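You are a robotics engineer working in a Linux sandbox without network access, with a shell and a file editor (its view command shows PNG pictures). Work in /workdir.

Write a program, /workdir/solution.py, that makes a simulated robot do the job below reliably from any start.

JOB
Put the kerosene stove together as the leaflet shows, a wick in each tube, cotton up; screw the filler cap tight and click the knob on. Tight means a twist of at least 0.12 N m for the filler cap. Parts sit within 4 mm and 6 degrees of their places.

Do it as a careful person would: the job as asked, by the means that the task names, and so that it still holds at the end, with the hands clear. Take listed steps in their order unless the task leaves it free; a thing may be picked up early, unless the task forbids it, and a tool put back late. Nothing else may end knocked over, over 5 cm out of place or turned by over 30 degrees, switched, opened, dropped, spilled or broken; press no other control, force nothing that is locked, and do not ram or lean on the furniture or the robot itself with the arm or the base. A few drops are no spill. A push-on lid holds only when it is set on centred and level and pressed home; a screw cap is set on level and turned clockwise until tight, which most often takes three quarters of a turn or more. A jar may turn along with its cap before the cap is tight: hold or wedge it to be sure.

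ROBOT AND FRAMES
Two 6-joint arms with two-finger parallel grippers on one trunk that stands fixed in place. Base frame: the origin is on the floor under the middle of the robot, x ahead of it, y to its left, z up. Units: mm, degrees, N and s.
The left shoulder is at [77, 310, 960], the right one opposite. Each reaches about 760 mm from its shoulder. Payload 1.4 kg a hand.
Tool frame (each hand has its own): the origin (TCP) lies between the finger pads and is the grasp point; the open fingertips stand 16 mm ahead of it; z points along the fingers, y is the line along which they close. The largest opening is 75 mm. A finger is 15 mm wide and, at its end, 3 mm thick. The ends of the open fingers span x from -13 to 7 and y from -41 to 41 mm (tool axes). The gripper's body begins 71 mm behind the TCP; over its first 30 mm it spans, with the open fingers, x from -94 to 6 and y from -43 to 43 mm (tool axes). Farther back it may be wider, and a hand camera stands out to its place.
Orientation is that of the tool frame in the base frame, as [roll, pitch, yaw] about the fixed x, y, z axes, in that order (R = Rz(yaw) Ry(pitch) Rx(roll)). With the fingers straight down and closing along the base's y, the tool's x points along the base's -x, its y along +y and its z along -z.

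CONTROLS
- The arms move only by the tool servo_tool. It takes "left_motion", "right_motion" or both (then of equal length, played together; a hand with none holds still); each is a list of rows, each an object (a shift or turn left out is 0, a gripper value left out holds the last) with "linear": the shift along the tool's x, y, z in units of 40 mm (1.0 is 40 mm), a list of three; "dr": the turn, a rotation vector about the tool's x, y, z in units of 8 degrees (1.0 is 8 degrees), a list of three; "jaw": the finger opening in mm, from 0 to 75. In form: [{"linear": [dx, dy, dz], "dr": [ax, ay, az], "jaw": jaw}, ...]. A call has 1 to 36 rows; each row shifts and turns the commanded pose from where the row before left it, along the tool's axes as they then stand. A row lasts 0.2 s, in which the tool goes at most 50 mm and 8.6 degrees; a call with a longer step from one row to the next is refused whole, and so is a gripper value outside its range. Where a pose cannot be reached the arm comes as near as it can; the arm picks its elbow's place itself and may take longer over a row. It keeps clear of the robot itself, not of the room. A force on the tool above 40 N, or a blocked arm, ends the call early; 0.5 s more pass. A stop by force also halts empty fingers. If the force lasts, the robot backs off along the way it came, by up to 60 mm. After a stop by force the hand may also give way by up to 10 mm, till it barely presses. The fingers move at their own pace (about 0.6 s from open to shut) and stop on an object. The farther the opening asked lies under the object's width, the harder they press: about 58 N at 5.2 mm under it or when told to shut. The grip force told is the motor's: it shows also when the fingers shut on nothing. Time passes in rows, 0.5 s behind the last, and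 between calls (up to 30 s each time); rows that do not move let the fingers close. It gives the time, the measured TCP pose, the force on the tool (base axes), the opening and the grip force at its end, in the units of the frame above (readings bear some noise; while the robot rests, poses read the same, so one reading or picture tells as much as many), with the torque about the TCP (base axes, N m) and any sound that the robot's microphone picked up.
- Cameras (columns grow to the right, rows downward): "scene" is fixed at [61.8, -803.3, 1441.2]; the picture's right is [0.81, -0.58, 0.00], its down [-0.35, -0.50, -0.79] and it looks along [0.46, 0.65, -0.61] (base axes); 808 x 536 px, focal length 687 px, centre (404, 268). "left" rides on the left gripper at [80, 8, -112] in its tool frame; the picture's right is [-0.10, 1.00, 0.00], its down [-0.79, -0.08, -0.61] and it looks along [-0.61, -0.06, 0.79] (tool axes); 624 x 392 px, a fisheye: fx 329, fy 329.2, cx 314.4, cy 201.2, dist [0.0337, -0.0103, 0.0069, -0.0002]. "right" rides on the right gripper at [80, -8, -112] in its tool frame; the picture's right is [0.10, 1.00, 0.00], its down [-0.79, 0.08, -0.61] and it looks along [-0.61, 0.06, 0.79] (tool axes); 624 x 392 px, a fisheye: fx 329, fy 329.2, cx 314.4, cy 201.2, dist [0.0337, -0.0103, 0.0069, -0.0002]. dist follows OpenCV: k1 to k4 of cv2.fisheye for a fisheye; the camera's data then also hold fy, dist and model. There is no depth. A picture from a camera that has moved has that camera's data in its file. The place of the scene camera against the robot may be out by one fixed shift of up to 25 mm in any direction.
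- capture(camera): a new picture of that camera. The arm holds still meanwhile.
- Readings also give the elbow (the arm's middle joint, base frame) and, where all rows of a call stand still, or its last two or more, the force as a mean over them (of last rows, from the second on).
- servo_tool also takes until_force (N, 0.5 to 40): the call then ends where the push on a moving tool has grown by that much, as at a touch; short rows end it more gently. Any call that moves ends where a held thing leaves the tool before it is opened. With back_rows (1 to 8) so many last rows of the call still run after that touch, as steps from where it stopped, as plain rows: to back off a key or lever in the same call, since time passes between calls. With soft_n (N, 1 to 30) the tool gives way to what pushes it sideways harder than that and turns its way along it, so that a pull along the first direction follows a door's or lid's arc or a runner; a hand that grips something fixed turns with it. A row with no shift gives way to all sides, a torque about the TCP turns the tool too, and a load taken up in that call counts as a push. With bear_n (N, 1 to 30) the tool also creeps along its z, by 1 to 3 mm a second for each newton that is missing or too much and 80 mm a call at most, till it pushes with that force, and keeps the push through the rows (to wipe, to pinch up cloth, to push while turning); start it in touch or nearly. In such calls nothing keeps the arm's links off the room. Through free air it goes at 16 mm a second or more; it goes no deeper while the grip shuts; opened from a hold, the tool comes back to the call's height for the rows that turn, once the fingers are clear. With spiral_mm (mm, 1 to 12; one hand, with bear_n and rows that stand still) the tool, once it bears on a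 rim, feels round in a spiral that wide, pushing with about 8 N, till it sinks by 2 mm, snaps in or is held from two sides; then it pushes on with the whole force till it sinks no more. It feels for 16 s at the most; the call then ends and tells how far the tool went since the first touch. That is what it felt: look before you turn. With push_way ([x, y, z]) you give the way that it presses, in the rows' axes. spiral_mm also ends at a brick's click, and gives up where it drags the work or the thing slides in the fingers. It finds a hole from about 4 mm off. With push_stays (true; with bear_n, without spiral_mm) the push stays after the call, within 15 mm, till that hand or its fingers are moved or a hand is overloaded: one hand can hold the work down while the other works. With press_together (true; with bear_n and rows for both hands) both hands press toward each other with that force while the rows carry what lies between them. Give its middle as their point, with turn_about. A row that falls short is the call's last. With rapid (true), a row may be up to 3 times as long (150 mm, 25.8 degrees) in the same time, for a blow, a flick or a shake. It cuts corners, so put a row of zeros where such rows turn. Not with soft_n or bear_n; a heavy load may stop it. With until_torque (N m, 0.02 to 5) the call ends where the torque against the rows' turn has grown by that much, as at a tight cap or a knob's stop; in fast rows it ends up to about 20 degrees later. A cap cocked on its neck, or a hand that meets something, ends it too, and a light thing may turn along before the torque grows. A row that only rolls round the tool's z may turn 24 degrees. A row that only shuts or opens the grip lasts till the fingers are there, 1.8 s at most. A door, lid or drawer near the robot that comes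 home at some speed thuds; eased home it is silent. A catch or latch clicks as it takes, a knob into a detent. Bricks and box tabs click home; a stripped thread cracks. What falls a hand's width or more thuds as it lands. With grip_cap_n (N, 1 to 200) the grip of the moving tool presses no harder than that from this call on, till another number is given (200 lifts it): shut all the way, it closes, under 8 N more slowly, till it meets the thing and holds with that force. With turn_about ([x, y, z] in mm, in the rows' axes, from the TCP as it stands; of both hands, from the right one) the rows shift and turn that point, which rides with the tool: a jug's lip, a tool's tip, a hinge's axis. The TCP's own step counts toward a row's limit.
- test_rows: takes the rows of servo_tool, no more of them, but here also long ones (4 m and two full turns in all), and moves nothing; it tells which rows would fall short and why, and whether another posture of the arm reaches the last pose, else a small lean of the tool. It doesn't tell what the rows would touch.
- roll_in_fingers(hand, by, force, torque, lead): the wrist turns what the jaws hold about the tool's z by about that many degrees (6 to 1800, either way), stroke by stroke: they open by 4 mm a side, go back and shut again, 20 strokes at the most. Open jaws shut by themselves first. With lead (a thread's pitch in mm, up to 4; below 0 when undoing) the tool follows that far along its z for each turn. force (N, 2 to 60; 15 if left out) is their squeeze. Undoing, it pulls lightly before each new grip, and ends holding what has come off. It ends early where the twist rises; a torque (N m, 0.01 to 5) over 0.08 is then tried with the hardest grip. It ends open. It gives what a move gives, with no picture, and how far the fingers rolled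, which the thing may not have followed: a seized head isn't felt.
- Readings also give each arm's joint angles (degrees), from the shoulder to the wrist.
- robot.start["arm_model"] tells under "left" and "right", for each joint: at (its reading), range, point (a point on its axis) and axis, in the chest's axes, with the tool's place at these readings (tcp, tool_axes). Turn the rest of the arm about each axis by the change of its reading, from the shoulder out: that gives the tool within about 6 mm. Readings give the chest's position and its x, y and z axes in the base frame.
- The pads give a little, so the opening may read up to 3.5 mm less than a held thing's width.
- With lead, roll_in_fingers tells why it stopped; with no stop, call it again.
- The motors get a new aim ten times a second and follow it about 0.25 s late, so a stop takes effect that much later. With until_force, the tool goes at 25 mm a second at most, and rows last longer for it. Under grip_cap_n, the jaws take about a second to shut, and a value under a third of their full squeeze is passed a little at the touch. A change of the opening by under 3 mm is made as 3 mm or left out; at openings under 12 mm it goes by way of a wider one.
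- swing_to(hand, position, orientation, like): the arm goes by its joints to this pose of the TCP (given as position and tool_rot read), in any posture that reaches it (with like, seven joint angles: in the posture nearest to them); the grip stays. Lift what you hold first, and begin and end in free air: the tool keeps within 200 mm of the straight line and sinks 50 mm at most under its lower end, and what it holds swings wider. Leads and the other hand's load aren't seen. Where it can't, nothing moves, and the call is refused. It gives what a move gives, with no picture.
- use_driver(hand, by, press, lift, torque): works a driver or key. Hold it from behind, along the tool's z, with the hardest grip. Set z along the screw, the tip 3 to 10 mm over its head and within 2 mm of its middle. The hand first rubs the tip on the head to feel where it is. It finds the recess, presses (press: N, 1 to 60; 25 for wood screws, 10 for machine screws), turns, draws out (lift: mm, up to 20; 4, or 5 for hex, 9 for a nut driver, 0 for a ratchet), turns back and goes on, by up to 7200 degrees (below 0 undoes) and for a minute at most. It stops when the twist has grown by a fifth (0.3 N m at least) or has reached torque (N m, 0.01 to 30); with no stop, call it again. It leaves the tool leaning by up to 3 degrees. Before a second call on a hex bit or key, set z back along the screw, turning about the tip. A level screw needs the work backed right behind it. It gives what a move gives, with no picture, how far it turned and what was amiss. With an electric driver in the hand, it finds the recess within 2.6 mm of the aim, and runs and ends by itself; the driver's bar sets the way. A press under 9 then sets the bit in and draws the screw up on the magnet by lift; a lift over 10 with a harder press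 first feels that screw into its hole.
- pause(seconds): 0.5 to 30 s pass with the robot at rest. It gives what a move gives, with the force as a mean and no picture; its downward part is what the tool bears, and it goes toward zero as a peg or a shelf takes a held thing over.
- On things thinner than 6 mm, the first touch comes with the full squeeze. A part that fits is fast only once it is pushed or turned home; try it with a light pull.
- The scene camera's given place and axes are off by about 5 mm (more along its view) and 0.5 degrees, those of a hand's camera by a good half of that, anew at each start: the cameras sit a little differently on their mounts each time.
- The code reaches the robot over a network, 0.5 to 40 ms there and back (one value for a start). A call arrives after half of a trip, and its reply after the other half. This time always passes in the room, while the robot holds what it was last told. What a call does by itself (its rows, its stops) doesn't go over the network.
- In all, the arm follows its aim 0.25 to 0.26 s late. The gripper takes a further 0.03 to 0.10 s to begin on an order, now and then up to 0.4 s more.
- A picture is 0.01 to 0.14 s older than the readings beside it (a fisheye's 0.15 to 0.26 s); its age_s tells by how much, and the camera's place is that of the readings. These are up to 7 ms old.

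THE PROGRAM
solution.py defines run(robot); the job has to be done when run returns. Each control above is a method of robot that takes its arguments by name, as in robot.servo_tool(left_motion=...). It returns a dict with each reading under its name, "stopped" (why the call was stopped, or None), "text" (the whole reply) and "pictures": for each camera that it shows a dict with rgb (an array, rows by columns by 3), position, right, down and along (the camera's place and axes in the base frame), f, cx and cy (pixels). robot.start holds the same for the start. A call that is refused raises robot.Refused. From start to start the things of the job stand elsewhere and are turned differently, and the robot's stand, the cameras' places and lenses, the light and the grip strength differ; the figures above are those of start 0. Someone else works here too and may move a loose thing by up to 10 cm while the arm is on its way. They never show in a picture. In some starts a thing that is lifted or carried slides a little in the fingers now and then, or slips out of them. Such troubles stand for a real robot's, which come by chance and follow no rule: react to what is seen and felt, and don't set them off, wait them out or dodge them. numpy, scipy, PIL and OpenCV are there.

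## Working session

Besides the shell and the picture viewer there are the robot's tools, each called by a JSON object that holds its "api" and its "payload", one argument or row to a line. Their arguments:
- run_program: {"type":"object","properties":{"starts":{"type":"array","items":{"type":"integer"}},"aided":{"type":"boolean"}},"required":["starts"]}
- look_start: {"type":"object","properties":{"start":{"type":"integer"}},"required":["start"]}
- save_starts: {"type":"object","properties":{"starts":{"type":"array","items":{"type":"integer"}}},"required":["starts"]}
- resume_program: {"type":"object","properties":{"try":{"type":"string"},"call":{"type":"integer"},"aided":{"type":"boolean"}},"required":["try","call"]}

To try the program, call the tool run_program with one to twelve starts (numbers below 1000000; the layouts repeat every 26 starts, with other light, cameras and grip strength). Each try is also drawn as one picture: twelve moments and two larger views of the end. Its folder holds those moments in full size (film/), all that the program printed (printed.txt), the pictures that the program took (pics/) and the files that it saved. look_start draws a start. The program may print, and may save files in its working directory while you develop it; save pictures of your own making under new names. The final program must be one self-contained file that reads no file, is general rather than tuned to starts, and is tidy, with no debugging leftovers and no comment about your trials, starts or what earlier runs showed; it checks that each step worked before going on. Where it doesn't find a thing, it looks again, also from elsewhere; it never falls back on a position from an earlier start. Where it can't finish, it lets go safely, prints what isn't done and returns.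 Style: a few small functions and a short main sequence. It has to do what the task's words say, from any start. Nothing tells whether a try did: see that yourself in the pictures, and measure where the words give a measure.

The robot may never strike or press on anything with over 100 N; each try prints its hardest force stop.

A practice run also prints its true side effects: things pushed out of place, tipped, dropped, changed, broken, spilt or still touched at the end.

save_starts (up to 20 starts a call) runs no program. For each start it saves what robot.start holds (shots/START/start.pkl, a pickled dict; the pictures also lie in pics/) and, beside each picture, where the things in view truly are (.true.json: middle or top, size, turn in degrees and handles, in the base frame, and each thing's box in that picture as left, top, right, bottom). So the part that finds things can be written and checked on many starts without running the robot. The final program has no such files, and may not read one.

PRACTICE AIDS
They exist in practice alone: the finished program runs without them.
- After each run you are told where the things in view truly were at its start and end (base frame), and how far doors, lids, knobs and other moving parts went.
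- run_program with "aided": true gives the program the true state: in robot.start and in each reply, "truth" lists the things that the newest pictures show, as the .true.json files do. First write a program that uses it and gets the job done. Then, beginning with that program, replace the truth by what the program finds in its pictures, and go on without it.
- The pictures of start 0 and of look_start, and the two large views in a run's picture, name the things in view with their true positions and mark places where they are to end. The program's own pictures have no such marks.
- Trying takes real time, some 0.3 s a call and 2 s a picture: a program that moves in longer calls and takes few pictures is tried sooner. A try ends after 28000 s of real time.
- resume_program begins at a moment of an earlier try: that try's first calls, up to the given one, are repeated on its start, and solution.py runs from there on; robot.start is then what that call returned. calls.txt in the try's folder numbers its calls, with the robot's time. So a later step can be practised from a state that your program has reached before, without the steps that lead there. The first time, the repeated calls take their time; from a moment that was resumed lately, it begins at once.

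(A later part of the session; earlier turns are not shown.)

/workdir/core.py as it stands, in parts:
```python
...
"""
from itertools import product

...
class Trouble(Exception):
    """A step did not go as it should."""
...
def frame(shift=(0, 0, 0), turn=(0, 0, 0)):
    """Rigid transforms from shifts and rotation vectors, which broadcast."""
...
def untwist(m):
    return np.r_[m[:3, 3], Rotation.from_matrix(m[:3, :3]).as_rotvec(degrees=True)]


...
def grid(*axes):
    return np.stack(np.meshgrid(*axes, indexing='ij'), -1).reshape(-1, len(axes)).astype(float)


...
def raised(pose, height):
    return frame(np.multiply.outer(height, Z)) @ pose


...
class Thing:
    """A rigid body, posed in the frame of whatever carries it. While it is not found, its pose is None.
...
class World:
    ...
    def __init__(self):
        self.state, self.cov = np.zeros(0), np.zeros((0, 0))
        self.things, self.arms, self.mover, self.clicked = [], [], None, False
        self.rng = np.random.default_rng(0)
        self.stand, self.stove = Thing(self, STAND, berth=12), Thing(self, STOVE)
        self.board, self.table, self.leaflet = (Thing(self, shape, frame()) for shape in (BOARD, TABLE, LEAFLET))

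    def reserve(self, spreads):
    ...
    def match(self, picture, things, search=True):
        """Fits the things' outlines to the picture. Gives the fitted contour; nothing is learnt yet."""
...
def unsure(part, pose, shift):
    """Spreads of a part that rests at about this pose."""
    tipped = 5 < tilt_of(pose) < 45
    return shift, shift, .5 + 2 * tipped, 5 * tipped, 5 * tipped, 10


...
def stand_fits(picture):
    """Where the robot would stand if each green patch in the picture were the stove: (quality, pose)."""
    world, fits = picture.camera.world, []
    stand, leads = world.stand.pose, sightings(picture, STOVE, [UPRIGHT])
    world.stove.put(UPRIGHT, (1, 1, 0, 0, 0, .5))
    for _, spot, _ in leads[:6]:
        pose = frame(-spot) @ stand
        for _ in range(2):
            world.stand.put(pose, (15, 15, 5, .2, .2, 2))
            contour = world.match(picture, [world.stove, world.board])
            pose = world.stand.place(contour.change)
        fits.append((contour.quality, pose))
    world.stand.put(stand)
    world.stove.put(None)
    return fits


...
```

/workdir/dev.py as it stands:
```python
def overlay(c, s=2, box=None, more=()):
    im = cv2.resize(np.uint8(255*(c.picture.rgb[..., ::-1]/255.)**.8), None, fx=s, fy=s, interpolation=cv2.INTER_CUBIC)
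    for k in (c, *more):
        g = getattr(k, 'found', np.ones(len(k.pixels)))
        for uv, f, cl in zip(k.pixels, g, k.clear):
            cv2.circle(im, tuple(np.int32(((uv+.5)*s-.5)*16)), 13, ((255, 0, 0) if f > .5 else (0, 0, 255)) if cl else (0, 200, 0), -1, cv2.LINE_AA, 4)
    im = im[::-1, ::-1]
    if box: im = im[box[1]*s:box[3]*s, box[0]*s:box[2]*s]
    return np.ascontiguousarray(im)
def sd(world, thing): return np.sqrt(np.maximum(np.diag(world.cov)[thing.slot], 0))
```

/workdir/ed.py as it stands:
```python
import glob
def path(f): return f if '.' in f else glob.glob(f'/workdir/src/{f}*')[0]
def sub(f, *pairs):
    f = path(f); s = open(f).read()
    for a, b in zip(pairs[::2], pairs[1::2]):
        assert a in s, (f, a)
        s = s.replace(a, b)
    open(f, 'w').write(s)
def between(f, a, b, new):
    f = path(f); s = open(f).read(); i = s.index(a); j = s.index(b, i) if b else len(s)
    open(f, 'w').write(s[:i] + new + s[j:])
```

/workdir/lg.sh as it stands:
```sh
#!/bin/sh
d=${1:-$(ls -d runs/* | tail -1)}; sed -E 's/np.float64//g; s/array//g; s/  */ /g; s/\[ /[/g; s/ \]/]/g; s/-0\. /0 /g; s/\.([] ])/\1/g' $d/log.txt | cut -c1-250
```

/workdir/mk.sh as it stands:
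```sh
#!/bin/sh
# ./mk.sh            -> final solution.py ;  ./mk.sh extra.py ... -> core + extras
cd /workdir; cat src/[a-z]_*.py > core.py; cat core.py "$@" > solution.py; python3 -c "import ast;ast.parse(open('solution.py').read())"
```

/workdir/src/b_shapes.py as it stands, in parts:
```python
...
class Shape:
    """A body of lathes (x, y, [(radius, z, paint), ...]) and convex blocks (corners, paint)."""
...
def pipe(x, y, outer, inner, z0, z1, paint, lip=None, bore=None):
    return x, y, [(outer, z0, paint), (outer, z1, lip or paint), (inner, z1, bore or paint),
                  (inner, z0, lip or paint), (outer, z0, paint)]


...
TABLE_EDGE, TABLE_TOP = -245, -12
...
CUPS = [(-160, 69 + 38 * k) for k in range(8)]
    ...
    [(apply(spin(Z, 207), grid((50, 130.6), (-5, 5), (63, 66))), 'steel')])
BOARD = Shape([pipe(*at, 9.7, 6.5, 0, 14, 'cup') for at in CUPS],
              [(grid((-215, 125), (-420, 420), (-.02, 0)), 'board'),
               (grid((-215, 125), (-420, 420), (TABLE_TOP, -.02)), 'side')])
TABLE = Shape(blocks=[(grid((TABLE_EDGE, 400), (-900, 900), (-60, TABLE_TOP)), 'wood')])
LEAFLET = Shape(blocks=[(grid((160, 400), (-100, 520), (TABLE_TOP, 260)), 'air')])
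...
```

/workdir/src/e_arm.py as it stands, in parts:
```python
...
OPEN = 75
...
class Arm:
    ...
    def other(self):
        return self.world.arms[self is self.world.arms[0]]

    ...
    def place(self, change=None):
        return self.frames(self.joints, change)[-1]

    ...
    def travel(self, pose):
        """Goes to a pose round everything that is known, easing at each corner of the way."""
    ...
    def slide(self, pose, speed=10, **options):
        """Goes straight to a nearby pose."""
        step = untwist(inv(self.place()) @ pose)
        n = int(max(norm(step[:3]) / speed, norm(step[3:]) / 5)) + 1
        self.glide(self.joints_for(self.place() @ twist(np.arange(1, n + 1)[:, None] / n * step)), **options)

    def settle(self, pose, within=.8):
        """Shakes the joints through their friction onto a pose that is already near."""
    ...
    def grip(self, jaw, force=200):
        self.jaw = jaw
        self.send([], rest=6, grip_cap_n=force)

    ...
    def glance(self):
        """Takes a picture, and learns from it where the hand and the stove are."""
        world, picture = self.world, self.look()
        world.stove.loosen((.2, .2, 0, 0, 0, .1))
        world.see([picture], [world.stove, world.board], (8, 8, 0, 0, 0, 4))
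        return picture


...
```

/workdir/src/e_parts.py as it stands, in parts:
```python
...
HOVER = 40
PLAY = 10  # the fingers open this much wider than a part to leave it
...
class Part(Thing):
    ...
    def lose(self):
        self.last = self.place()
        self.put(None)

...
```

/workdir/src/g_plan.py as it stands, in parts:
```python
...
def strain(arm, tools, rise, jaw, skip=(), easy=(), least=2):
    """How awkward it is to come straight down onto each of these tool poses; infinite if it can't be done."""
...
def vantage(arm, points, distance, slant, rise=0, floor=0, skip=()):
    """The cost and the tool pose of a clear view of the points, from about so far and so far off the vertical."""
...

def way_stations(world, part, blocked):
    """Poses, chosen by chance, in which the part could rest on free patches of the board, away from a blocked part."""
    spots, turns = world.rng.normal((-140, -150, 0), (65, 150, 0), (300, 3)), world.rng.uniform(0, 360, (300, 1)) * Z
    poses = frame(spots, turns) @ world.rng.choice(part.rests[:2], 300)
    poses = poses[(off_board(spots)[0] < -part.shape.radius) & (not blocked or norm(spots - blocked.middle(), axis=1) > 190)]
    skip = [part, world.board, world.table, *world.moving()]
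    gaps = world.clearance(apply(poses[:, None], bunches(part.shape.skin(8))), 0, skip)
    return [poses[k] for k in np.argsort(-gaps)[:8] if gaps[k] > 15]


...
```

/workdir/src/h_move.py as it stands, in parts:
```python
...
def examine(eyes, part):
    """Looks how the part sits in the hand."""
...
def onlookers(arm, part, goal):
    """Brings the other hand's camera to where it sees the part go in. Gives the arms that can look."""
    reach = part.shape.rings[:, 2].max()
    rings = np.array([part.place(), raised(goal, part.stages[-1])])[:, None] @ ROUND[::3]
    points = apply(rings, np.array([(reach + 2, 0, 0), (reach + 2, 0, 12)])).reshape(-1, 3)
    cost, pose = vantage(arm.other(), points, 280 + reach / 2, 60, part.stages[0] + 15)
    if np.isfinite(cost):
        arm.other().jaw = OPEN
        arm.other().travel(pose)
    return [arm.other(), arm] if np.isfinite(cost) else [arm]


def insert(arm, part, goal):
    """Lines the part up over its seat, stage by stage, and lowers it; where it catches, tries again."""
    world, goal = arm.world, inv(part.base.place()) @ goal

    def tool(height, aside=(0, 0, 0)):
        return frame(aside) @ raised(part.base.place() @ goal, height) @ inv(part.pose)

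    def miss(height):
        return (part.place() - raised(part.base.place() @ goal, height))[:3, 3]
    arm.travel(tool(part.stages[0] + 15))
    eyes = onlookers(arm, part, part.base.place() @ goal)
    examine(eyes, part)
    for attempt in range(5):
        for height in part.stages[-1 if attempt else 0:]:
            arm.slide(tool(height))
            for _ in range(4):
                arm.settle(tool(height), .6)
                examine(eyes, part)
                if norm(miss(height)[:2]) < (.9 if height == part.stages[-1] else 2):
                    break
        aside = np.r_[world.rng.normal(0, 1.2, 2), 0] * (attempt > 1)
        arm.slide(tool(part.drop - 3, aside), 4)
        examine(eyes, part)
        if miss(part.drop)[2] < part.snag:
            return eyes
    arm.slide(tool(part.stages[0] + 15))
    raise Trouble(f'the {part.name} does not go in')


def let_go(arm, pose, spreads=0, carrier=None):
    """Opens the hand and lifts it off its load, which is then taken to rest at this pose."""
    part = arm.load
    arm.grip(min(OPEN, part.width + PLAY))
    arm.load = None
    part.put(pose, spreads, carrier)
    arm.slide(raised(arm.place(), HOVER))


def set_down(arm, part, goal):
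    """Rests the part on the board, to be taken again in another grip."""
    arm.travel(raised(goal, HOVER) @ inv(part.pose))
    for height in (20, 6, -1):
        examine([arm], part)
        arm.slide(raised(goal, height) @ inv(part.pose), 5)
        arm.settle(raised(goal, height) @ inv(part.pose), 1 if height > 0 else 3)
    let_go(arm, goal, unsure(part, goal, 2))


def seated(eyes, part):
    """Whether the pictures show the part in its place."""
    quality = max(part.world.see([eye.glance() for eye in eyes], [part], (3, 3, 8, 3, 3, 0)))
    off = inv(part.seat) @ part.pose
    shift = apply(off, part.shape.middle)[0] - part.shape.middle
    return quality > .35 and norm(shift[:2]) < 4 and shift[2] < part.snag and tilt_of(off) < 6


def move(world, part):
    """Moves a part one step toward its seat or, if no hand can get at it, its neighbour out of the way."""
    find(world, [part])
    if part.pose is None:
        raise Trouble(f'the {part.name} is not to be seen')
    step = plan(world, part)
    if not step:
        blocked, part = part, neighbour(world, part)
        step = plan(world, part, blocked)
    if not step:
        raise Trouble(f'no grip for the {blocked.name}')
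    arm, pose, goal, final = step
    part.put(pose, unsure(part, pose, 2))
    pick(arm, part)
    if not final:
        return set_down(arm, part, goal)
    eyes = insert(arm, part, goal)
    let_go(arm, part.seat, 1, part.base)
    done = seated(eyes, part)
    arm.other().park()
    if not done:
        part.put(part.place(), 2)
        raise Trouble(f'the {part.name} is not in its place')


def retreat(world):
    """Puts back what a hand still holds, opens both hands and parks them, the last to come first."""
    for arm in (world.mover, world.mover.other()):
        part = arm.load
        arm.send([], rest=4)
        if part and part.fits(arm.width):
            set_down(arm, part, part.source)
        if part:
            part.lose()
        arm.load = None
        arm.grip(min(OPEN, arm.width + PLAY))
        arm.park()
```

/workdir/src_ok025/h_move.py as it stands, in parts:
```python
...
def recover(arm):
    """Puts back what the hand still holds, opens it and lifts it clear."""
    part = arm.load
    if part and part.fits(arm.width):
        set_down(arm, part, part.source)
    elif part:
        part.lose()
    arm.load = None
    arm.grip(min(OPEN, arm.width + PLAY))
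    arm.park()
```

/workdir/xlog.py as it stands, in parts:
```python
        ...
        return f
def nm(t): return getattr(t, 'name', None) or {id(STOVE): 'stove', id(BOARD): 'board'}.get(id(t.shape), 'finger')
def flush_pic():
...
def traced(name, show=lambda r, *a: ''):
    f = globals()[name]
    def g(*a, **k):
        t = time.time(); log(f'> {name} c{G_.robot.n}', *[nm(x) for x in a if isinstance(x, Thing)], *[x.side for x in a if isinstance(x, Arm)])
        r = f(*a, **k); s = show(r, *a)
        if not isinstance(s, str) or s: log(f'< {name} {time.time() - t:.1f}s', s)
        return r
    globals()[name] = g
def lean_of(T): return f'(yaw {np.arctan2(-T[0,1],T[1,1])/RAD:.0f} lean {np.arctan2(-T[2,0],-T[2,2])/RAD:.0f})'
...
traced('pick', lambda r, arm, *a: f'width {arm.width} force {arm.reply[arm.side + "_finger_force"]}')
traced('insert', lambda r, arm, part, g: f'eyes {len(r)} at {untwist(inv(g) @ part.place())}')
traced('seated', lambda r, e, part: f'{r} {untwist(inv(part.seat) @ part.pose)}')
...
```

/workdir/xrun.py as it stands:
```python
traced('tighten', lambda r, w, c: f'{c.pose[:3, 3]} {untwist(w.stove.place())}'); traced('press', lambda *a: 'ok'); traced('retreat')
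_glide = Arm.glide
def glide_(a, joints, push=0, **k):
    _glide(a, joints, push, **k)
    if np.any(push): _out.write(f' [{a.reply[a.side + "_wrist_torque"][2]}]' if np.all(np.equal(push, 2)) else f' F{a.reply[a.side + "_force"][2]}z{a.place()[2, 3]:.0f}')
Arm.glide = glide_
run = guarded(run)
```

```bash
cd /workdir && export OMP_NUM_THREADS=1 && python3 - <<'E'
from ed import *
between('h_move', 'def insert(arm', 'def let_go(', '''def line_up(eyes, part, aim, within):
    """Brings the held part to the pose that aim() gives, till the pictures show it there."""
    part.carrier.slide(aim() @ inv(part.pose))
    for _ in range(4):
        part.carrier.settle(aim() @ inv(part.pose), .6)
        examine(eyes, part)
        miss = norm((part.place() - aim())[:2, 3])
        if miss < within:
            break
    if miss > within + 3:
        raise Trouble(f'the {part.name} cannot be lined up')


def insert(arm, part):
    """Lines the part up over its seat, stage by stage, and lowers it; where it catches, tries again."""
    top, seats = part.stages[0] + 15, part.seat @ part.spins
    seat = seats[seat_costs(arm, part, seats).argmin()]

    def aim(height):
        if np.isinf(seat_costs(arm, part, seat[None])):
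            raise Trouble(f'the {part.name} sits badly in the hand')
        return raised(part.base.place() @ seat, height)

    def rise():
        return (part.place() - part.base.place() @ seat)[2, 3]
    arm.travel(aim(top) @ inv(part.pose))
    try:
        eyes = onlookers(arm, part, aim(0))
        examine(eyes, part)
        for attempt in range(5):
            for height in part.stages[-1 if attempt else 0:]:
                line_up(eyes, part, partial(aim, height), .9 if height == part.stages[-1] else 2)
            aside = np.r_[arm.world.rng.normal(0, 1.2, 2), 0] * (attempt > 1)
            arm.slide(frame(aside) @ aim(part.drop - 3) @ inv(part.pose), 4)
            examine(eyes, part)
            if rise() < part.drop + part.snag:
                return eyes
        raise Trouble(f'the {part.name} does not go in')
    except Trouble:
        arm.slide(raised(arm.place(), top - rise()))
        raise


''')
between('h_move', 'def set_down(', 'def seated(', '''def set_down(arm, part, goal):
    """Rests the part on the board, to be taken again in another grip."""
    arm.travel(raised(goal, HOVER) @ inv(part.pose))
    examine([arm], part)
    line_up([arm], part, partial(raised, goal, 19), 1)
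    arm.slide(raised(goal, -1) @ inv(part.pose), 3)
    arm.settle(raised(goal, -1) @ inv(part.pose), 2)
    let_go(arm, goal, unsure(part, goal, 2))


''')
sub('h_move', "eyes = insert(arm, part, goal)", "eyes = insert(arm, part)",
"""        if part:
            part.lose()
        arm.load = None
""", """        elif part:
            arm.load = None
            part.lose()
""")
sub('g_plan', "def way_stations(", '''def seat_costs(arm, part, seats):
    """How awkward it is to bring the part, as it now sits in the hand, to each of these poses on its base."""
    tools = raised(part.base.place() @ seats @ inv(part.pose), part.drop)
    return strain(arm, tools, part.stages[0] + 15 - part.drop, part.width + PLAY, arm.other().body, least=-1)


def way_stations(''')
sub('a_math', "from itertools import product", "from functools import partial\nfrom itertools import product")
sub('xlog.py', "traced('insert', lambda r, arm, part, g: f'eyes {len(r)} at {untwist(inv(g) @ part.place())}')",
 "traced('insert', lambda r, arm, part: f'eyes {len(r)} {lean_of(arm.place())} at {untwist(inv(part.base.place() @ part.seat) @ part.place())} sag {arm.sag.ravel()}')")
E
./mk.sh; (timeout 560 python3 fake.py 0 1 2 3 4 5 6 7 8 9 10 11 12 > f1.txt 2>&1 & timeout 560 python3 fake.py 13 14 15 16 17 18 19 20 21 22 23 24 25 > f2.txt 2>&1; wait); cat f1.txt f2.txt | cut -c1-420
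```

```text
0: filler:r(61,15)(-20,15)[5s] turn:r(80,40)120z12 knob:r(-77,24)(-90,-65)[7s] inner:r(-28,35)(20,35) flame:r(31,30)(20,30) outer:r(-57,40)(40,40) heat:r(14,45)(50,45) pan:r(30,40)(30,40) | 35s 214 calls
1: filler:l(-75,10)(-40,10)[6s] turn:l(-20,5)100z12 knob:r(174,10)(-12,10)*[-103. -193.][29s] knob:r(-12,30)(140,-60)[4s] inner:r(-11,30)(40,30) flame:l(-65,25)(-30,25) outer:l(-45,35)(-20,35) heat:r(-2,40)(60,40) pan:l(56,20)(-30,20) | 67s 236 calls
2: filler:l(-1,15)(-40,15)[4s] turn:r(90,40)120z12 knob:l(-92,24)(-160,-65)[18s] inner:r(-38,35)(30,35) flame:r(56,30)(30,30) outer:r(-40,40)(50,40) heat:r(24,45)(50,45) pan:l(13,30)(-30,30) | 48s 223 calls
3: filler:l(-53,15)(-40,15)[5s] turn:r(90,40)120z12 knob:r(70,65)(-62,-25)*[-174. -116.][45s] knob:r(118,-25)(70,65)[3s] inner:r(-7,35)(30,35) flame:r(29,30)(30,30) outer:r(-45,40)(50,40) heat:r(20,37)(50,45) pan:l(-47,30)(-30,30) | 81s 232 calls
4: filler:r(32,5)(-20,5)[5s] turn:r(80,40)120z12 knob:r(50,-0)(60,10)*[-204.  -90.]E[14s] knob:r(-30,-25)(-40,65) inner:r(-23,25)(20,25) flame:r(-43,20)(20,20) outer:r(-57,30)(30,30) heat:r(26,30)(50,30) pan:r(30,20)(30,20) | 51s 223 calls
5: filler:r(17,10)(-20,10)[5s] turn:r(90,40)120z12 knob:l(80,-24)(-50,65)[3s] inner:r(24,35)(30,35) flame:r(4,25)(30,25) outer:r(-54,35)(50,35) heat:r(9,40)(50,40) pan:l(7,40)(-30,40) | 35s 221 calls
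6: filler:l(-89,15)(-50,15)[5s] turn:l(-20,5)100z12 knob:r(95,29)(-90,-60)[3s] inner:r(-16,20)(40,20) flame:l(-77,25)(-40,25) outer:r(-33,30)(50,30) heat:r(18,30)(60,30) pan:l(25,20)(-30,20) | 41s 222 calls
7: filler:l(-2,0)(-150,0)[3s] turn:r(90,40)120z12 knob:r(67,-0)(-75,10)*[ -81. -278.]E[21s] knob:r(15,30)(140,-60) inner:r(68,35)(30,35) flame:r(30,30)(30,30) outer:r(-14,40)(50,40) heat:r(-0,45)(50,45) pan:l(-42,30)(-30,30) | 52s 230 calls
8: filler:l(-77,15)(-40,15)[5s] turn:r(90,40)120z12 knob:l(-139,0)(31,10)*[-186.  -20.]E[39s] knob:r(121,-25)(90,65)[3s] inner:r(-24,25)(30,25) flame:r(71,20)(30,20) outer:r(-32,30)(50,30) heat:r(21,35)(50,35) pan:l(-25,25)(-30,25) | 75s 230 calls
13: filler:r(-18,-7)(150,-35)[4s]!blind turn:r(90,40)120z12 knob:r(-117,40)(140,-50)[3s] inner:r(-18,25)(30,25) flame:r(57,25)(30,25) outer:r(-30,30)(50,30) heat:r(14,35)(50,35) pan:l(2,25)(-30,25) | 37s 220 calls
14: none outer:r(-15,15)(13,15)*[  22. -194.] filler:r(3,-15)(-30,-15)[11s] turn:r(90,40)120z12 knob:r(17,-1)(-75,-0)*[-170. -281.][19s] knob:r(105,-35)(90,55)[3s] inner:r(-33,20)(30,20)[3s] flame:r(20,15)(30,15) outer:r(-17,30)(40,30) heat:r(-7,30)(50,30) pan:l(3,25)(-30,25) | 75s 241 calls
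15: filler:r(39,10)(-20,10)[6s] turn:r(80,40)120z12 knob:r(-59,-21)(-124,-20)*[-179. -398.][45s] knob:r(56,0)(-62,0)*[-198. -370.][13s] knob:r(-62,-25)(-30,65) inner:r(-31,20)(20,20) flame:r(40,15)(20,15) outer:r(-34,30)(30,30) heat:r(-0,30)(50,30) pan:l(29,40)(-30,40) | 95s 236 calls
16: filler:r(171,18)(70,45)[4s] turn:r(90,40)120z12 knob:l(-136,4)(-69,5)*[-170.  -96.][21s] knob:r(111,-25)(80,65)[4s] inner:r(-25,25)(30,25) flame:r(30,25)(30,25) outer:r(-38,30)(50,30) heat:r(10,31)(50,40) pan:l(-33,25)(-30,25) | 61s 231 calls
17: filler:l(-4,5)(-30,5)[4s] turn:r(90,40)110z12 knob:r(85,-24)(80,65)[4s] inner:r(10,40)(40,40) flame:l(-50,30)(-30,30) outer:r(-44,45)(50,45) heat:r(33,45)(60,45) pan:l(-40,25)(-30,25) | 36s 223 calls
18: filler:l(-23,60)(-60,60)[17s] turn:r(90,40)120z12 knob:r(-17,29)(-90,-60) inner:r(-1,35)(20,35) flame:r(30,35)(20,35) outer:r(-57,40)(50,40) heat:r(13,45)(50,45) pan:l(43,45)(-30,45) | 43s 214 calls
19: filler:r(70,5)(-20,5)[5s] turn:r(90,40)120z12 knob:r(84,24)(-80,-65) inner:r(-25,20)(30,20) flame:r(-54,15)(30,15) outer:r(-68,30)(40,30) heat:r(24,30)(50,30) pan:l(-64,25)(-30,25) | 37s 223 calls
20: filler:l(-48,15)(-40,15)[5s] turn:r(90,40)120z12 knob:r(147,-24)(70,65) inner:r(-11,35)(30,35) flame:r(51,30)(30,30) outer:r(-50,40)(50,40) heat:r(-3,45)(50,45) pan:l(-24,30)(-30,30) | 31s 219 calls
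21: filler:r(-65,10)(-20,10)[3s] turn:r(80,40)120z12 knob:r(-31,24)(140,-65) inner:r(-4,20)(20,20) flame:r(-43,15)(20,15) outer:r(-63,30)(30,30) heat:r(-0,30)(50,30) pan:r(60,35)(30,35) | 31s 214 calls
22: filler:r(11,15)(-20,15)[4s] turn:r(90,40)120z12 knob:r(33,61)(-30,60)*[-204.  -90.][34s] knob:r(-30,-25)(60,65) inner:r(7,50)(138,-40)*[-157.   54.][14s] inner:r(18,35)(20,35)[3s] flame:r(20,35)(20,35) outer:r(-40,40)(50,40) heat:r(19,45)(50,45) pan:l(2,45)(-30,45) | 82s 242 calls
```

```bash
cd /workdir && export OMP_NUM_THREADS=1 && python3 - <<'E'
from ed import *
sub('b_shapes', """BOARD = Shape([pipe(*at, 9.7, 6.5, 0, 14, 'cup') for at in CUPS],
              [(grid((-215, 125), (-420, 420), (-.02, 0)), 'board'),
               (grid((-215, 125), (-420, 420), (TABLE_TOP, -.02)), 'side')])
""", """RACK = Shape([pipe(*at, 9.7, 6.5, 0, 14, 'cup') for at in CUPS])
BOARD = Shape(blocks=[(grid((-215, 125), (-420, 420), (-.02, 0)), 'board'),
                      (grid((-215, 125), (-420, 420), (TABLE_TOP, -.02)), 'side')])
""")
sub('d_world', """        self.board, self.table, self.leaflet = (Thing(self, shape, frame()) for shape in (BOARD, TABLE, LEAFLET))
""", """        self.board, self.rack, self.table, self.leaflet = (
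            Thing(self, shape, frame()) for shape in (BOARD, RACK, TABLE, LEAFLET))
        self.landmarks = [self.stove, self.board, self.rack]
""")
sub('e_arm', "[world.stove, world.board], (8", "world.landmarks, (8")
sub('f_find', "world.match(picture, [world.stove, world.board])", "world.match(picture, world.landmarks)")
between('h_move', "    cost, pose = vantage(arm.other(), points, 280", "def line_up", '''    for distance in (280, 280, 400):
        cost, pose = vantage(arm.other(), points, distance + reach / 2, 60, part.stages[0] + 15)
        if np.isfinite(cost):
            arm.other().jaw = OPEN
            arm.other().travel(pose)
            return [arm.other(), arm]
    return [arm]


''')
sub('xlog.py', "id(BOARD): 'board'}", "id(BOARD): 'board', id(RACK): 'rack'}")
E
./mk.sh; (timeout 560 python3 fake.py 9 10 11 12 13 > f1.txt 2>&1 & timeout 560 python3 fake.py 22 23 24 25 > f2.txt 2>&1; wait); cat f1.txt f2.txt | cut -c1-420
```

```text
9: filler:r(33,10)(-20,10)[6s] turn:r(80,40)120z12 knob:r(5,4)(48,5)*[-178.  -80.][28s] knob:r(48,30)(-100,-60) inner:r(5,50)(149,-40)*[-98. 169.][15s] inner:r(39,25)(20,25)[5s] flame:r(-0,25)(20,25) outer:r(-48,30)(40,30) heat:r(5,35)(50,35) pan:l(-57,45)(-30,45) | 87s 239 calls
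10: filler:r(16,15)(-20,15)[5s] turn:r(80,40)120z12 knob:r(-0,29)(-100,-60) inner:r(-40,35)(20,35) flame:r(-0,30)(20,30) outer:r(-53,40)(40,40) heat:r(16,45)(50,45) pan:r(30,40)(30,40) | 34s 212 calls
11: filler:l(-73,15)(-50,15)[6s] turn:r(90,40)120z12 knob:r(93,24)(-90,-65)[3s] inner:r(-22,20)(30,20) flame:l(-80,30)(-50,30) outer:r(-80,30)(40,30) heat:r(6,30)(50,30) pan:l(-45,25)(-30,25) | 42s 225 calls
12: filler:l(-0,-5)(-140,-30)[13s] turn:l(-20,5)100z12 knob:r(22,-0)(77,-0)*[-205.  -83.]E[46s] knob:l(-103,10)(-13,-10)*[-182. -137.]E[84s] knob:l(-103,45)(-140,-45)[4s]!blind inner:r(-13,20)(40,20) flame:r(122,35)(40,35) outer:l(-50,30)(-30,30) heat:r(3,35)(60,35) pan:l(12,20)(-30,20) | 181s 249 calls
13: filler:r(-18,-7)(150,-35)[4s] turn:r(90,40)120z12 knob:r(-117,40)(140,-50)[4s] inner:r(-18,25)(30,25) flame:r(57,25)(30,25) outer:r(-30,30)(50,30) heat:r(14,35)(50,35) pan:l(2,25)(-30,25) | 38s 224 calls
22: filler:r(11,15)(-20,15)[4s] turn:r(90,40)120z12 knob:r(33,61)(-30,60)*[-204.  -90.][39s] knob:r(-30,-25)(60,65) inner:r(7,55)(-84,-35)*[-158.  -88.][3s] inner:r(36,35)(20,35) flame:r(20,35)(20,35) outer:r(-40,40)(50,40) heat:r(19,45)(50,45) pan:l(2,45)(-30,45) | 78s 243 calls
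23: filler:r(116,10)(-20,10)[5s] turn:r(80,40)120z12 knob:r(127,-24)(60,65)[3s] inner:r(-28,20)(20,20) flame:r(-9,15)(20,15) outer:r(-71,30)(30,30) heat:r(-0,30)(50,30) pan:r(7,25)(30,25) | 42s 216 calls
24: filler:r(18,-3)(140,-30)[5s] turn:r(90,40)120z12 knob:r(136,50)(29,-40)*[-134. -228.][55s] knob:r(29,30)(-90,-60)[3s] inner:r(6,25)(-87,25)*[ -73. -187.][32s] inner:r(93,-0)(39,-0)*[ -99. -216.][19s] inner:r(-141,-40)(-0,50) flame:r(41,20)(30,20) outer:r(-42,30)(40,30) heat:r(11,35)(50,35) pan:l(31,30)(-30,30) | 149s 248 calls
25: filler:r(89,15)(-20,15)[5s] turn:r(90,40)120z12 knob:r(86,6)(-62,5)*[-191.  -58.][21s] knob:r(-62,-25)(80,65) none heat:r(5,15)(-5,15)*[   6. -267.] inner:r(1,-5)(102,-5)*[-149. -123.][22s] inner:r(102,-30)(-0,60) flame:r(20,15)(20,15) outer:r(-67,25)(40,25) heat:r(-15,30)(50,30) pan:r(1,20)(30,20) | 228s 248 calls
```

```bash
cd /workdir && ./mk.sh dev.py xlog.py xrun.py
```

```text
(no output)
```

{"api": "run_program", "payload": {
  "starts": [107,111,112,116,120,122,126,128],
  "aided": true
}}

```text
start 107: the program ran to its end; ended at 1623 s after 722 calls; force stops 0; side effects: none; picture: runs/032_start107/film.png
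truly, at the start (base frame, mm): stove wick middle [375.0, 305.0, 778.0], turned -90.0 degrees; stove wick middle [375.0, 267.0, 778.0], turned -90.0 degrees; stove wick middle [375.0, 229.0, 778.0], turned -90.0 degrees; stove wick middle [375.0, 191.0, 778.0], turned -90.0 degrees; stove wick middle [375.0, 153.0, 778.0], turned -90.0 degrees; stove wick middle [375.0, 115.0, 778.0], turned -90.0 degrees; stove wick middle [375.0, 77.0, 778.0], turned -90.0 degrees; stove wick middle [375.0, 39.0, 778.0], turned -90.0 degrees; inner burner sleeve middle [539.0, -438.0, 796.0], turned -88.0 degrees; outer burner sleeve middle [397.0, -347.0, 800.0], turned 85.0 degrees; heat shield middle [672.0, -257.0, 807.0], turned -150.0 degrees; flame spreader middle [440.0, -197.0, 766.0], turned -82.0 degrees; pan support middle [567.0, 278.0, 765.0], turned 12.0 degrees; filler cap middle [331.0, -34.0, 761.0], turned -14.0 degrees; lever knob middle [293.0, -221.0, 754.0], turned -180.0 degrees; stove tank middle [533.0, -30.0, 855.0], turned -90.0 degrees
truly, at the end (base frame, mm): stove wick middle [573.0, -14.0, 853.0], turned -129.0 degrees; inner burner sleeve middle [537.0, -29.0, 871.0], turned -48.0 degrees; outer burner sleeve middle [537.0, -29.0, 875.0], turned -176.0 degrees; heat shield middle [536.0, -29.0, 883.0], turned -120.0 degrees; flame spreader middle [538.0, -29.0, 921.0], turned -82.0 degrees; pan support middle [536.0, -30.0, 960.0], turned 30.0 degrees; filler cap middle [446.0, -1.0, 845.0], turned -4.0 degrees; lever knob middle [427.0, -85.0, 832.0], turned -41.0 degrees

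start 111: the program ran to its end; ended at 1579 s after 721 calls; force stops 0; side effects: none; picture: runs/032_start111/film.png
truly, at the start (base frame, mm): stove wick middle [375.0, 305.0, 778.0], turned -90.0 degrees; stove wick middle [375.0, 267.0, 778.0], turned -90.0 degrees; stove wick middle [375.0, 229.0, 778.0], turned -90.0 degrees; stove wick middle [375.0, 191.0, 778.0], turned -90.0 degrees; stove wick middle [375.0, 153.0, 778.0], turned -90.0 degrees; stove wick middle [375.0, 115.0, 778.0], turned -90.0 degrees; stove wick middle [375.0, 77.0, 778.0], turned -90.0 degrees; stove wick middle [375.0, 39.0, 778.0], turned -90.0 degrees; inner burner sleeve middle [333.0, -208.0, 796.0], turned -162.0 degrees; outer burner sleeve middle [547.0, -424.0, 800.0], turned 66.0 degrees; heat shield middle [565.0, -250.0, 808.0], turned -90.0 degrees; flame spreader middle [420.0, -195.0, 766.0], turned -90.0 degrees; pan support middle [522.0, 309.0, 765.0], turned -102.0 degrees; filler cap middle [304.0, 181.0, 749.0], turned -32.0 degrees; lever knob middle [390.0, -389.0, 763.0], turned -23.0 degrees; cream work board middle [490.0, -30.0, 753.0], turned -90.0 degrees
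truly, at the end (base frame, mm): stove wick middle [572.0, -14.0, 853.0], turned -131.0 degrees; inner burner sleeve middle [535.0, -31.0, 871.0], turned 168.0 degrees; outer burner sleeve middle [536.0, -28.0, 875.0], turned 125.0 degrees; heat shield middle [536.0, -29.0, 883.0], turned -30.0 degrees; flame spreader middle [535.0, -31.0, 921.0], turned -99.0 degrees; pan support middle [535.0, -30.0, 960.0], turned -90.0 degrees; filler cap middle [446.0, -1.0, 845.0], turned 178.0 degrees; lever knob middle [427.0, -85.0, 832.0], turned 163.0 degrees

start 112: the program ran to its end; ended at 1717 s after 752 calls; force stops 0; side effects: none; picture: runs/032_start112/film.png
truly, at the start (base frame, mm): stove wick middle [325.0, 305.0, 778.0], turned -90.0 degrees; stove wick middle [325.0, 267.0, 778.0], turned -90.0 degrees; stove wick middle [325.0, 229.0, 778.0], turned -90.0 degrees; stove wick middle [325.0, 191.0, 778.0], turned -90.0 degrees; stove wick middle [325.0, 153.0, 778.0], turned -90.0 degrees; stove wick middle [325.0, 115.0, 778.0], turned -90.0 degrees; stove wick middle [325.0, 77.0, 778.0], turned -90.0 degrees; stove wick middle [325.0, 39.0, 778.0], turned -90.0 degrees; inner burner sleeve middle [385.0, -442.0, 796.0], turned 26.0 degrees; outer burner sleeve middle [335.0, -311.0, 800.0], turned 28.0 degrees; heat shield middle [593.0, -283.0, 808.0], turned -169.0 degrees; flame spreader middle [274.0, -177.0, 766.0], turned 61.0 degrees; pan support middle [507.0, 285.0, 765.0], turned 155.0 degrees; filler cap middle [280.0, 113.0, 761.0], turned 163.0 degrees; lever knob middle [323.0, 2.0, 763.0], turned -49.0 degrees; cream work board middle [440.0, -30.0, 753.0], turned -90.0 degrees
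truly, at the end (base frame, mm): stove wick middle [470.0, -67.0, 853.0], turned -62.0 degrees; inner burner sleeve middle [485.0, -29.0, 871.0], turned 86.0 degrees; outer burner sleeve middle [486.0, -29.0, 875.0], turned 118.0 degrees; heat shield middle [486.0, -29.0, 883.0], turned -121.0 degrees; flame spreader middle [486.0, -28.0, 921.0], turned 90.0 degrees; pan support middle [485.0, -30.0, 960.0], turned 150.0 degrees; filler cap middle [396.0, 0.0, 845.0], turned -157.0 degrees; lever knob middle [376.0, -85.0, 832.0], turned -68.0 degrees
the wick 1 sits badly in the hand; trying again
the inner sleeve is not where it was; trying again

start 116: the program ran to its end; ended at 1889 s after 796 calls; force stops 0; side effects: none; picture: runs/032_start116/film.png
truly, at the start (base frame, mm): stove wick middle [275.0, 355.0, 778.0], turned -90.0 degrees; stove wick middle [275.0, 317.0, 778.0], turned -90.0 degrees; stove wick middle [275.0, 279.0, 778.0], turned -90.0 degrees; stove wick middle [275.0, 241.0, 778.0], turned -90.0 degrees; stove wick middle [275.0, 203.0, 778.0], turned -90.0 degrees; stove wick middle [275.0, 165.0, 778.0], turned -90.0 degrees; stove wick middle [275.0, 127.0, 778.0], turned -90.0 degrees; stove wick middle [275.0, 89.0, 778.0], turned -90.0 degrees; inner burner sleeve middle [322.0, -363.0, 796.0], turned -33.0 degrees; outer burner sleeve middle [250.0, -223.0, 800.0], turned -30.0 degrees; heat shield middle [435.0, -203.0, 808.0], turned 93.0 degrees; flame spreader middle [224.0, 32.0, 766.0], turned -88.0 degrees; pan support middle [422.0, 369.0, 765.0], turned -168.0 degrees; filler cap middle [205.0, 114.0, 755.0], turned 96.0 degrees; lever knob middle [237.0, -102.0, 763.0], turned -68.0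 degrees; stove tank middle [433.0, 20.0, 855.0], turned -90.0 degrees
truly, at the end (base frame, mm): stove wick middle [419.0, -16.0, 853.0], turned -20.0 degrees; inner burner sleeve middle [435.0, 21.0, 871.0], turned -24.0 degrees; outer burner sleeve middle [436.0, 20.0, 875.0], turned 1.0 degrees; heat shield middle [435.0, 21.0, 883.0], turned 152.0 degrees; flame spreader middle [435.0, 22.0, 921.0], turned 22.0 degrees; pan support middle [435.0, 21.0, 960.0], turned 150.0 degrees; filler cap middle [346.0, 50.0, 845.0], turned -38.0 degrees; lever knob middle [326.0, -34.0, 832.0], turned -68.0 degrees
the filler cap is not where it was; trying again
the filler cap is not where it was; trying again
the left arm was stopped: stopped in row 5 (left hand): the held thing left the tool; the commanded pose is now the measured one; trying again
the pan support is not where it was; trying again
the left arm was stopped: stopped in row 5 (left hand): the held thing left the tool; the commanded pose is now the measured one; trying again

start 120: the program ran to its end; ended at 1914 s after 849 calls; force stops 0; side effects: none; picture: runs/032_start120/film.png
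truly, at the start (base frame, mm): stove wick middle [325.0, 305.0, 778.0], turned -90.0 degrees; stove wick middle [325.0, 267.0, 778.0], turned -90.0 degrees; stove wick middle [325.0, 229.0, 778.0], turned -90.0 degrees; stove wick middle [325.0, 191.0, 778.0], turned -90.0 degrees; stove wick middle [325.0, 153.0, 778.0], turned -90.0 degrees; stove wick middle [325.0, 115.0, 778.0], turned -90.0 degrees; stove wick middle [325.0, 77.0, 778.0], turned -90.0 degrees; stove wick middle [325.0, 39.0, 778.0], turned -90.0 degrees; inner burner sleeve middle [485.0, -446.0, 796.0], turned -155.0 degrees; outer burner sleeve middle [323.0, -320.0, 800.0], turned 72.0 degrees; heat shield middle [621.0, -280.0, 807.0], turned -143.0 degrees; flame spreader middle [370.0, -195.0, 766.0], turned -90.0 degrees; pan support middle [492.0, 250.0, 765.0], turned -93.0 degrees; filler cap middle [257.0, 118.0, 755.0], turned -155.0 degrees; lever knob middle [320.0, -16.0, 763.0], turned 44.0 degrees; cream work board middle [440.0, -30.0, 753.0], turned -90.0 degrees
truly, at the end (base frame, mm): stove wick middle [470.0, -66.0, 853.0], turned -63.0 degrees; stove wick middle [471.0, 7.0, 853.0], turned -49.0 degrees; stove wick middle [501.0, -66.0, 853.0], turned -129.0 degrees; inner burner sleeve middle [486.0, -28.0, 871.0], turned -95.0 degrees; outer burner sleeve middle [485.0, -28.0, 875.0], turned 161.0 degrees; heat shield middle [486.0, -29.0, 883.0], turned -123.0 degrees; flame spreader middle [486.0, -28.0, 921.0], turned -91.0 degrees; pan support middle [485.0, -30.0, 960.0], turned -90.0 degrees; filler cap middle [396.0, 0.0, 845.0], turned 40.0 degrees; lever knob middle [376.0, -84.0, 832.0], turned 147.0 degrees
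the wick 3 does not go in; trying again
the pan support is not where it was; trying again

start 122: the program ran to its end; ended at 1745 s after 770 calls; force stops 0; side effects: none; picture: runs/032_start122/film.png
truly, at the start (base frame, mm): stove wick middle [425.0, 255.0, 778.0], turned -90.0 degrees; stove wick middle [425.0, 217.0, 778.0], turned -90.0 degrees; stove wick middle [425.0, 179.0, 778.0], turned -90.0 degrees; stove wick middle [425.0, 141.0, 778.0], turned -90.0 degrees; stove wick middle [425.0, 103.0, 778.0], turned -90.0 degrees; stove wick middle [425.0, 65.0, 778.0], turned -90.0 degrees; stove wick middle [425.0, 27.0, 778.0], turned -90.0 degrees; stove wick middle [425.0, -11.0, 778.0], turned -90.0 degrees; inner burner sleeve middle [504.0, -490.0, 796.0], turned 109.0 degrees; outer burner sleeve middle [391.0, -401.0, 800.0], turned -7.0 degrees; heat shield middle [672.0, -406.0, 808.0], turned 23.0 degrees; flame spreader middle [470.0, -245.0, 766.0], turned -90.0 degrees; pan support middle [609.0, 202.0, 765.0], turned -17.0 degrees; filler cap middle [354.0, -311.0, 749.0], turned 7.0 degrees; lever knob middle [431.0, -156.0, 763.0], turned 163.0 degrees; cream work board middle [540.0, -80.0, 753.0], turned -90.0 degrees
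truly, at the end (base frame, mm): inner burner sleeve middle [587.0, -79.0, 871.0], turned 145.0 degrees; outer burner sleeve middle [586.0, -78.0, 875.0], turned 90.0 degrees; heat shield middle [586.0, -79.0, 883.0], turned 62.0 degrees; flame spreader middle [588.0, -79.0, 921.0], turned -40.0 degrees; pan support middle [586.0, -80.0, 960.0], turned -90.0 degrees; filler cap middle [495.0, -51.0, 845.0], turned 127.0 degrees; lever knob middle [476.0, -135.0, 832.0], turned -142.0 degrees
the flame spreader is not where it was; trying again

start 126: the program ran to its end; ended at 1890 s after 823 calls; force stops 0; side effects: none; picture: runs/032_start126/film.png
truly, at the start (base frame, mm): stove wick middle [425.0, 255.0, 778.0], turned -90.0 degrees; stove wick middle [425.0, 217.0, 778.0], turned -90.0 degrees; stove wick middle [425.0, 179.0, 778.0], turned -90.0 degrees; stove wick middle [425.0, 141.0, 778.0], turned -90.0 degrees; stove wick middle [425.0, 103.0, 778.0], turned -90.0 degrees; stove wick middle [425.0, 65.0, 778.0], turned -90.0 degrees; stove wick middle [425.0, 27.0, 778.0], turned -90.0 degrees; stove wick middle [425.0, -11.0, 778.0], turned -90.0 degrees; inner burner sleeve middle [593.0, -573.0, 769.0], turned -173.0 degrees; outer burner sleeve middle [455.0, -365.0, 800.0], turned -90.0 degrees; heat shield middle [665.0, -315.0, 808.0], turned 139.0 degrees; flame spreader middle [470.0, -245.0, 766.0], turned -90.0 degrees; pan support middle [552.0, 250.0, 765.0], turned -178.0 degrees; filler cap middle [414.0, -135.0, 761.0], turned -179.0 degrees; lever knob middle [351.0, -347.0, 751.0], turned 33.0 degrees; cream work board middle [540.0, -80.0, 753.0], turned -90.0 degrees
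truly, at the end (base frame, mm): inner burner sleeve middle [573.0, -90.0, 871.0], turned -169.0 degrees; outer burner sleeve middle [572.0, -90.0, 875.0], turned -4.0 degrees; heat shield middle [573.0, -89.0, 883.0], turned 163.0 degrees; flame spreader middle [573.0, -90.0, 921.0], turned -46.0 degrees; pan support middle [572.0, -91.0, 960.0], turned 155.0 degrees; filler cap middle [480.0, -70.0, 845.0], turned 155.0 degrees; lever knob middle [468.0, -156.0, 832.0], turned -84.0 degrees
the right arm was stopped: out of reach; trying again

start 128: the program ran to its end; ended at 1753 s after 740 calls; force stops 0; side effects: none; picture: runs/032_start128/film.png
truly, at the start (base frame, mm): stove wick middle [325.0, 255.0, 778.0], turned -90.0 degrees; stove wick middle [325.0, 217.0, 778.0], turned -90.0 degrees; stove wick middle [325.0, 179.0, 778.0], turned -90.0 degrees; stove wick middle [325.0, 141.0, 778.0], turned -90.0 degrees; stove wick middle [325.0, 103.0, 778.0], turned -90.0 degrees; stove wick middle [325.0, 65.0, 778.0], turned -90.0 degrees; stove wick middle [325.0, 27.0, 778.0], turned -90.0 degrees; stove wick middle [325.0, -11.0, 778.0], turned -90.0 degrees; inner burner sleeve middle [514.0, -565.0, 769.0], turned 6.0 degrees; outer burner sleeve middle [388.0, -462.0, 800.0], turned 18.0 degrees; heat shield middle [584.0, -330.0, 808.0], turned -79.0 degrees; flame spreader middle [307.0, -149.0, 766.0], turned 171.0 degrees; pan support middle [450.0, 236.0, 765.0], turned 91.0 degrees; filler cap middle [258.0, 7.0, 755.0], turned 114.0 degrees; lever knob middle [246.0, -74.0, 754.0], turned 176.0 degrees; stove tank middle [483.0, -80.0, 855.0], turned -90.0 degrees
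truly, at the end (base frame, mm): stove wick middle [522.0, -65.0, 853.0], turned -169.0 degrees; inner burner sleeve middle [486.0, -79.0, 871.0], turned 38.0 degrees; outer burner sleeve middle [486.0, -79.0, 875.0], turned 120.0 degrees; heat shield middle [486.0, -79.0, 883.0], turned -39.0 degrees; flame spreader middle [487.0, -79.0, 921.0], turned 158.0 degrees; pan support middle [486.0, -80.0, 960.0], turned 30.0 degrees; filler cap middle [396.0, -51.0, 845.0], turned -103.0 degrees; lever knob middle [376.0, -135.0, 832.0], turned 34.0 degrees
the knob is not where it was; trying again
```

```bash
cd /workdir; ./lg.sh runs/032_start126 | grep -n "stove\|NOTE\|PRINT\|^> " | grep -v "wick" | cut -c1-220 | head -60
```

```text
2:> find_stove c0
5:< find_stove 31.2s [588.3 -87.9 748.6]
6:> survey c6
34:> plan c36 filler cap
36:> pick c36 filler cap right
42:> insert c47 filler cap right
47:> seated c59 filler cap
50:> tighten c62 filler cap
63: [0.15] [0.17] [0.41] NOTE call 147 None ["right hand out of reach, approached as far as the arm can: row 1 (row 1: the arm can't take that pose from this posture; short by 0.0 mm and 3.0 degrees)"]
64:PRINT the right arm was stopped: out of reach; trying again
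65:> retreat c147
66:> plan c152 filler cap
68:> pick c152 filler cap right
72: p45 c166 right stove 0.44 0.49 [1.6 0.8 2.1 -0.1 0.1 -0.2] [-0.6 -1.3 0 0 0 0.3]
75:> insert c166 filler cap right
76: p46 c169 left stove 0.34 0.50 [0 0 0 0 0 0] [-0.6 -1.3 0 0 0 0.3]
77: p47 c170 right stove 0.36 0.42 [0.3 -1.8 0.7 -0.1 0 0.2] [-4.9 -8.2 0 0 0 4.8]
79: p48 c176 left stove 0.63 0.77 [-0.5 -0.7 -0.8 0 -0.1 0.3] [-12.7 -11.7 0 0 0 5.2]
83:> seated c182 filler cap
86:> tighten c185 filler cap
93:> plan c211 knob
95:> pick c211 knob right
101:> insert c222 knob right
104: p67 c234 left stove 0.67 0.69 [-0.1 0.1 0.1 0.1 0.1 0] [-11 -13.2 0 0 0 4.9]
105: p68 c235 right stove 0.71 0.71 [0 -0.1 0.2 0 -0.1 -0.1] [-13.7 -13 0 0 0 4.9]
107: p69 c238 left stove 0.68 0.69 [-0.1 0 0.1 0 0.1 -0] [-11 -12.9 0 0 0 4.9]
108: p70 c239 right stove 0.72 0.72 [0 -0.2 0.4 0.1 0 -0.1] [-13.9 -12.4 0 0 0 4.9]
110: p71 c241 left stove 0.69 0.71 [-0.1 0 0 0 0.1 -0] [-11.1 -12.8 0 0 0 5]
111: p72 c242 right stove 0.71 0.72 [0.2 -0.2 -0.4 0 0 0] [-14 -11.1 0 0 0 5]
114:> seated c244 knob
115: p73 c245 left stove 0.68 0.71 [-0.1 0 0 0 0.1 -0] [-11 -12.6 0 0 0 5]
116: p74 c246 right stove 0.71 0.72 [-0.3 0 0.5 0 -0.1 -0.1] [-13.9 -12.5 0 0 0 4.9]
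119:> press c247 knob
120: F5.8z114 F7.5z113 F11.5z113 F16.8z112 F19.4z112 NOTE call 264 None ['heard: snap']
254:> plan c533 inner sleeve
256:> pick c533 inner sleeve right
257: p181 c537 right stove 0.00 0.00 [0 0 0 0 0 0] [-12.5 -11.7 0 0 0 5]
259: p182 c543 right stove 0.00 0.00 [0 0 0 0 0 -0] [-12.5 -11.7 0 0 0 5]
261: p183 c547 right stove 0.00 0.00 [0 0 0 0 0 -0] [-12.5 -11.7 0 0 0 5]
263: p184 c550 right stove 0.00 0.00 [0 0 0 0 0 -0] [-12.5 -11.7 0 0 0 5]
266:> set_down c550 inner sleeve right
270:> plan c565 inner sleeve
272:> pick c565 inner sleeve right
278:> set_down c574 inner sleeve right
283:> plan c595 inner sleeve
285:> pick c595 inner sleeve right
291:> insert c607 inner sleeve right
300:> seated c645 inner sleeve
303:> plan c648 flame spreader
305:> pick c648 flame spreader right
312:> insert c662 flame spreader right
322:> seated c684 flame spreader
325:> plan c687 outer sleeve
327:> pick c687 outer sleeve right
333:> insert c698 outer sleeve right
341:> seated c728 outer sleeve
344:> plan c731 heat shield
346:> pick c731 heat shield right
352:> insert c746 heat shield right
360:> seated c779 heat shield
```

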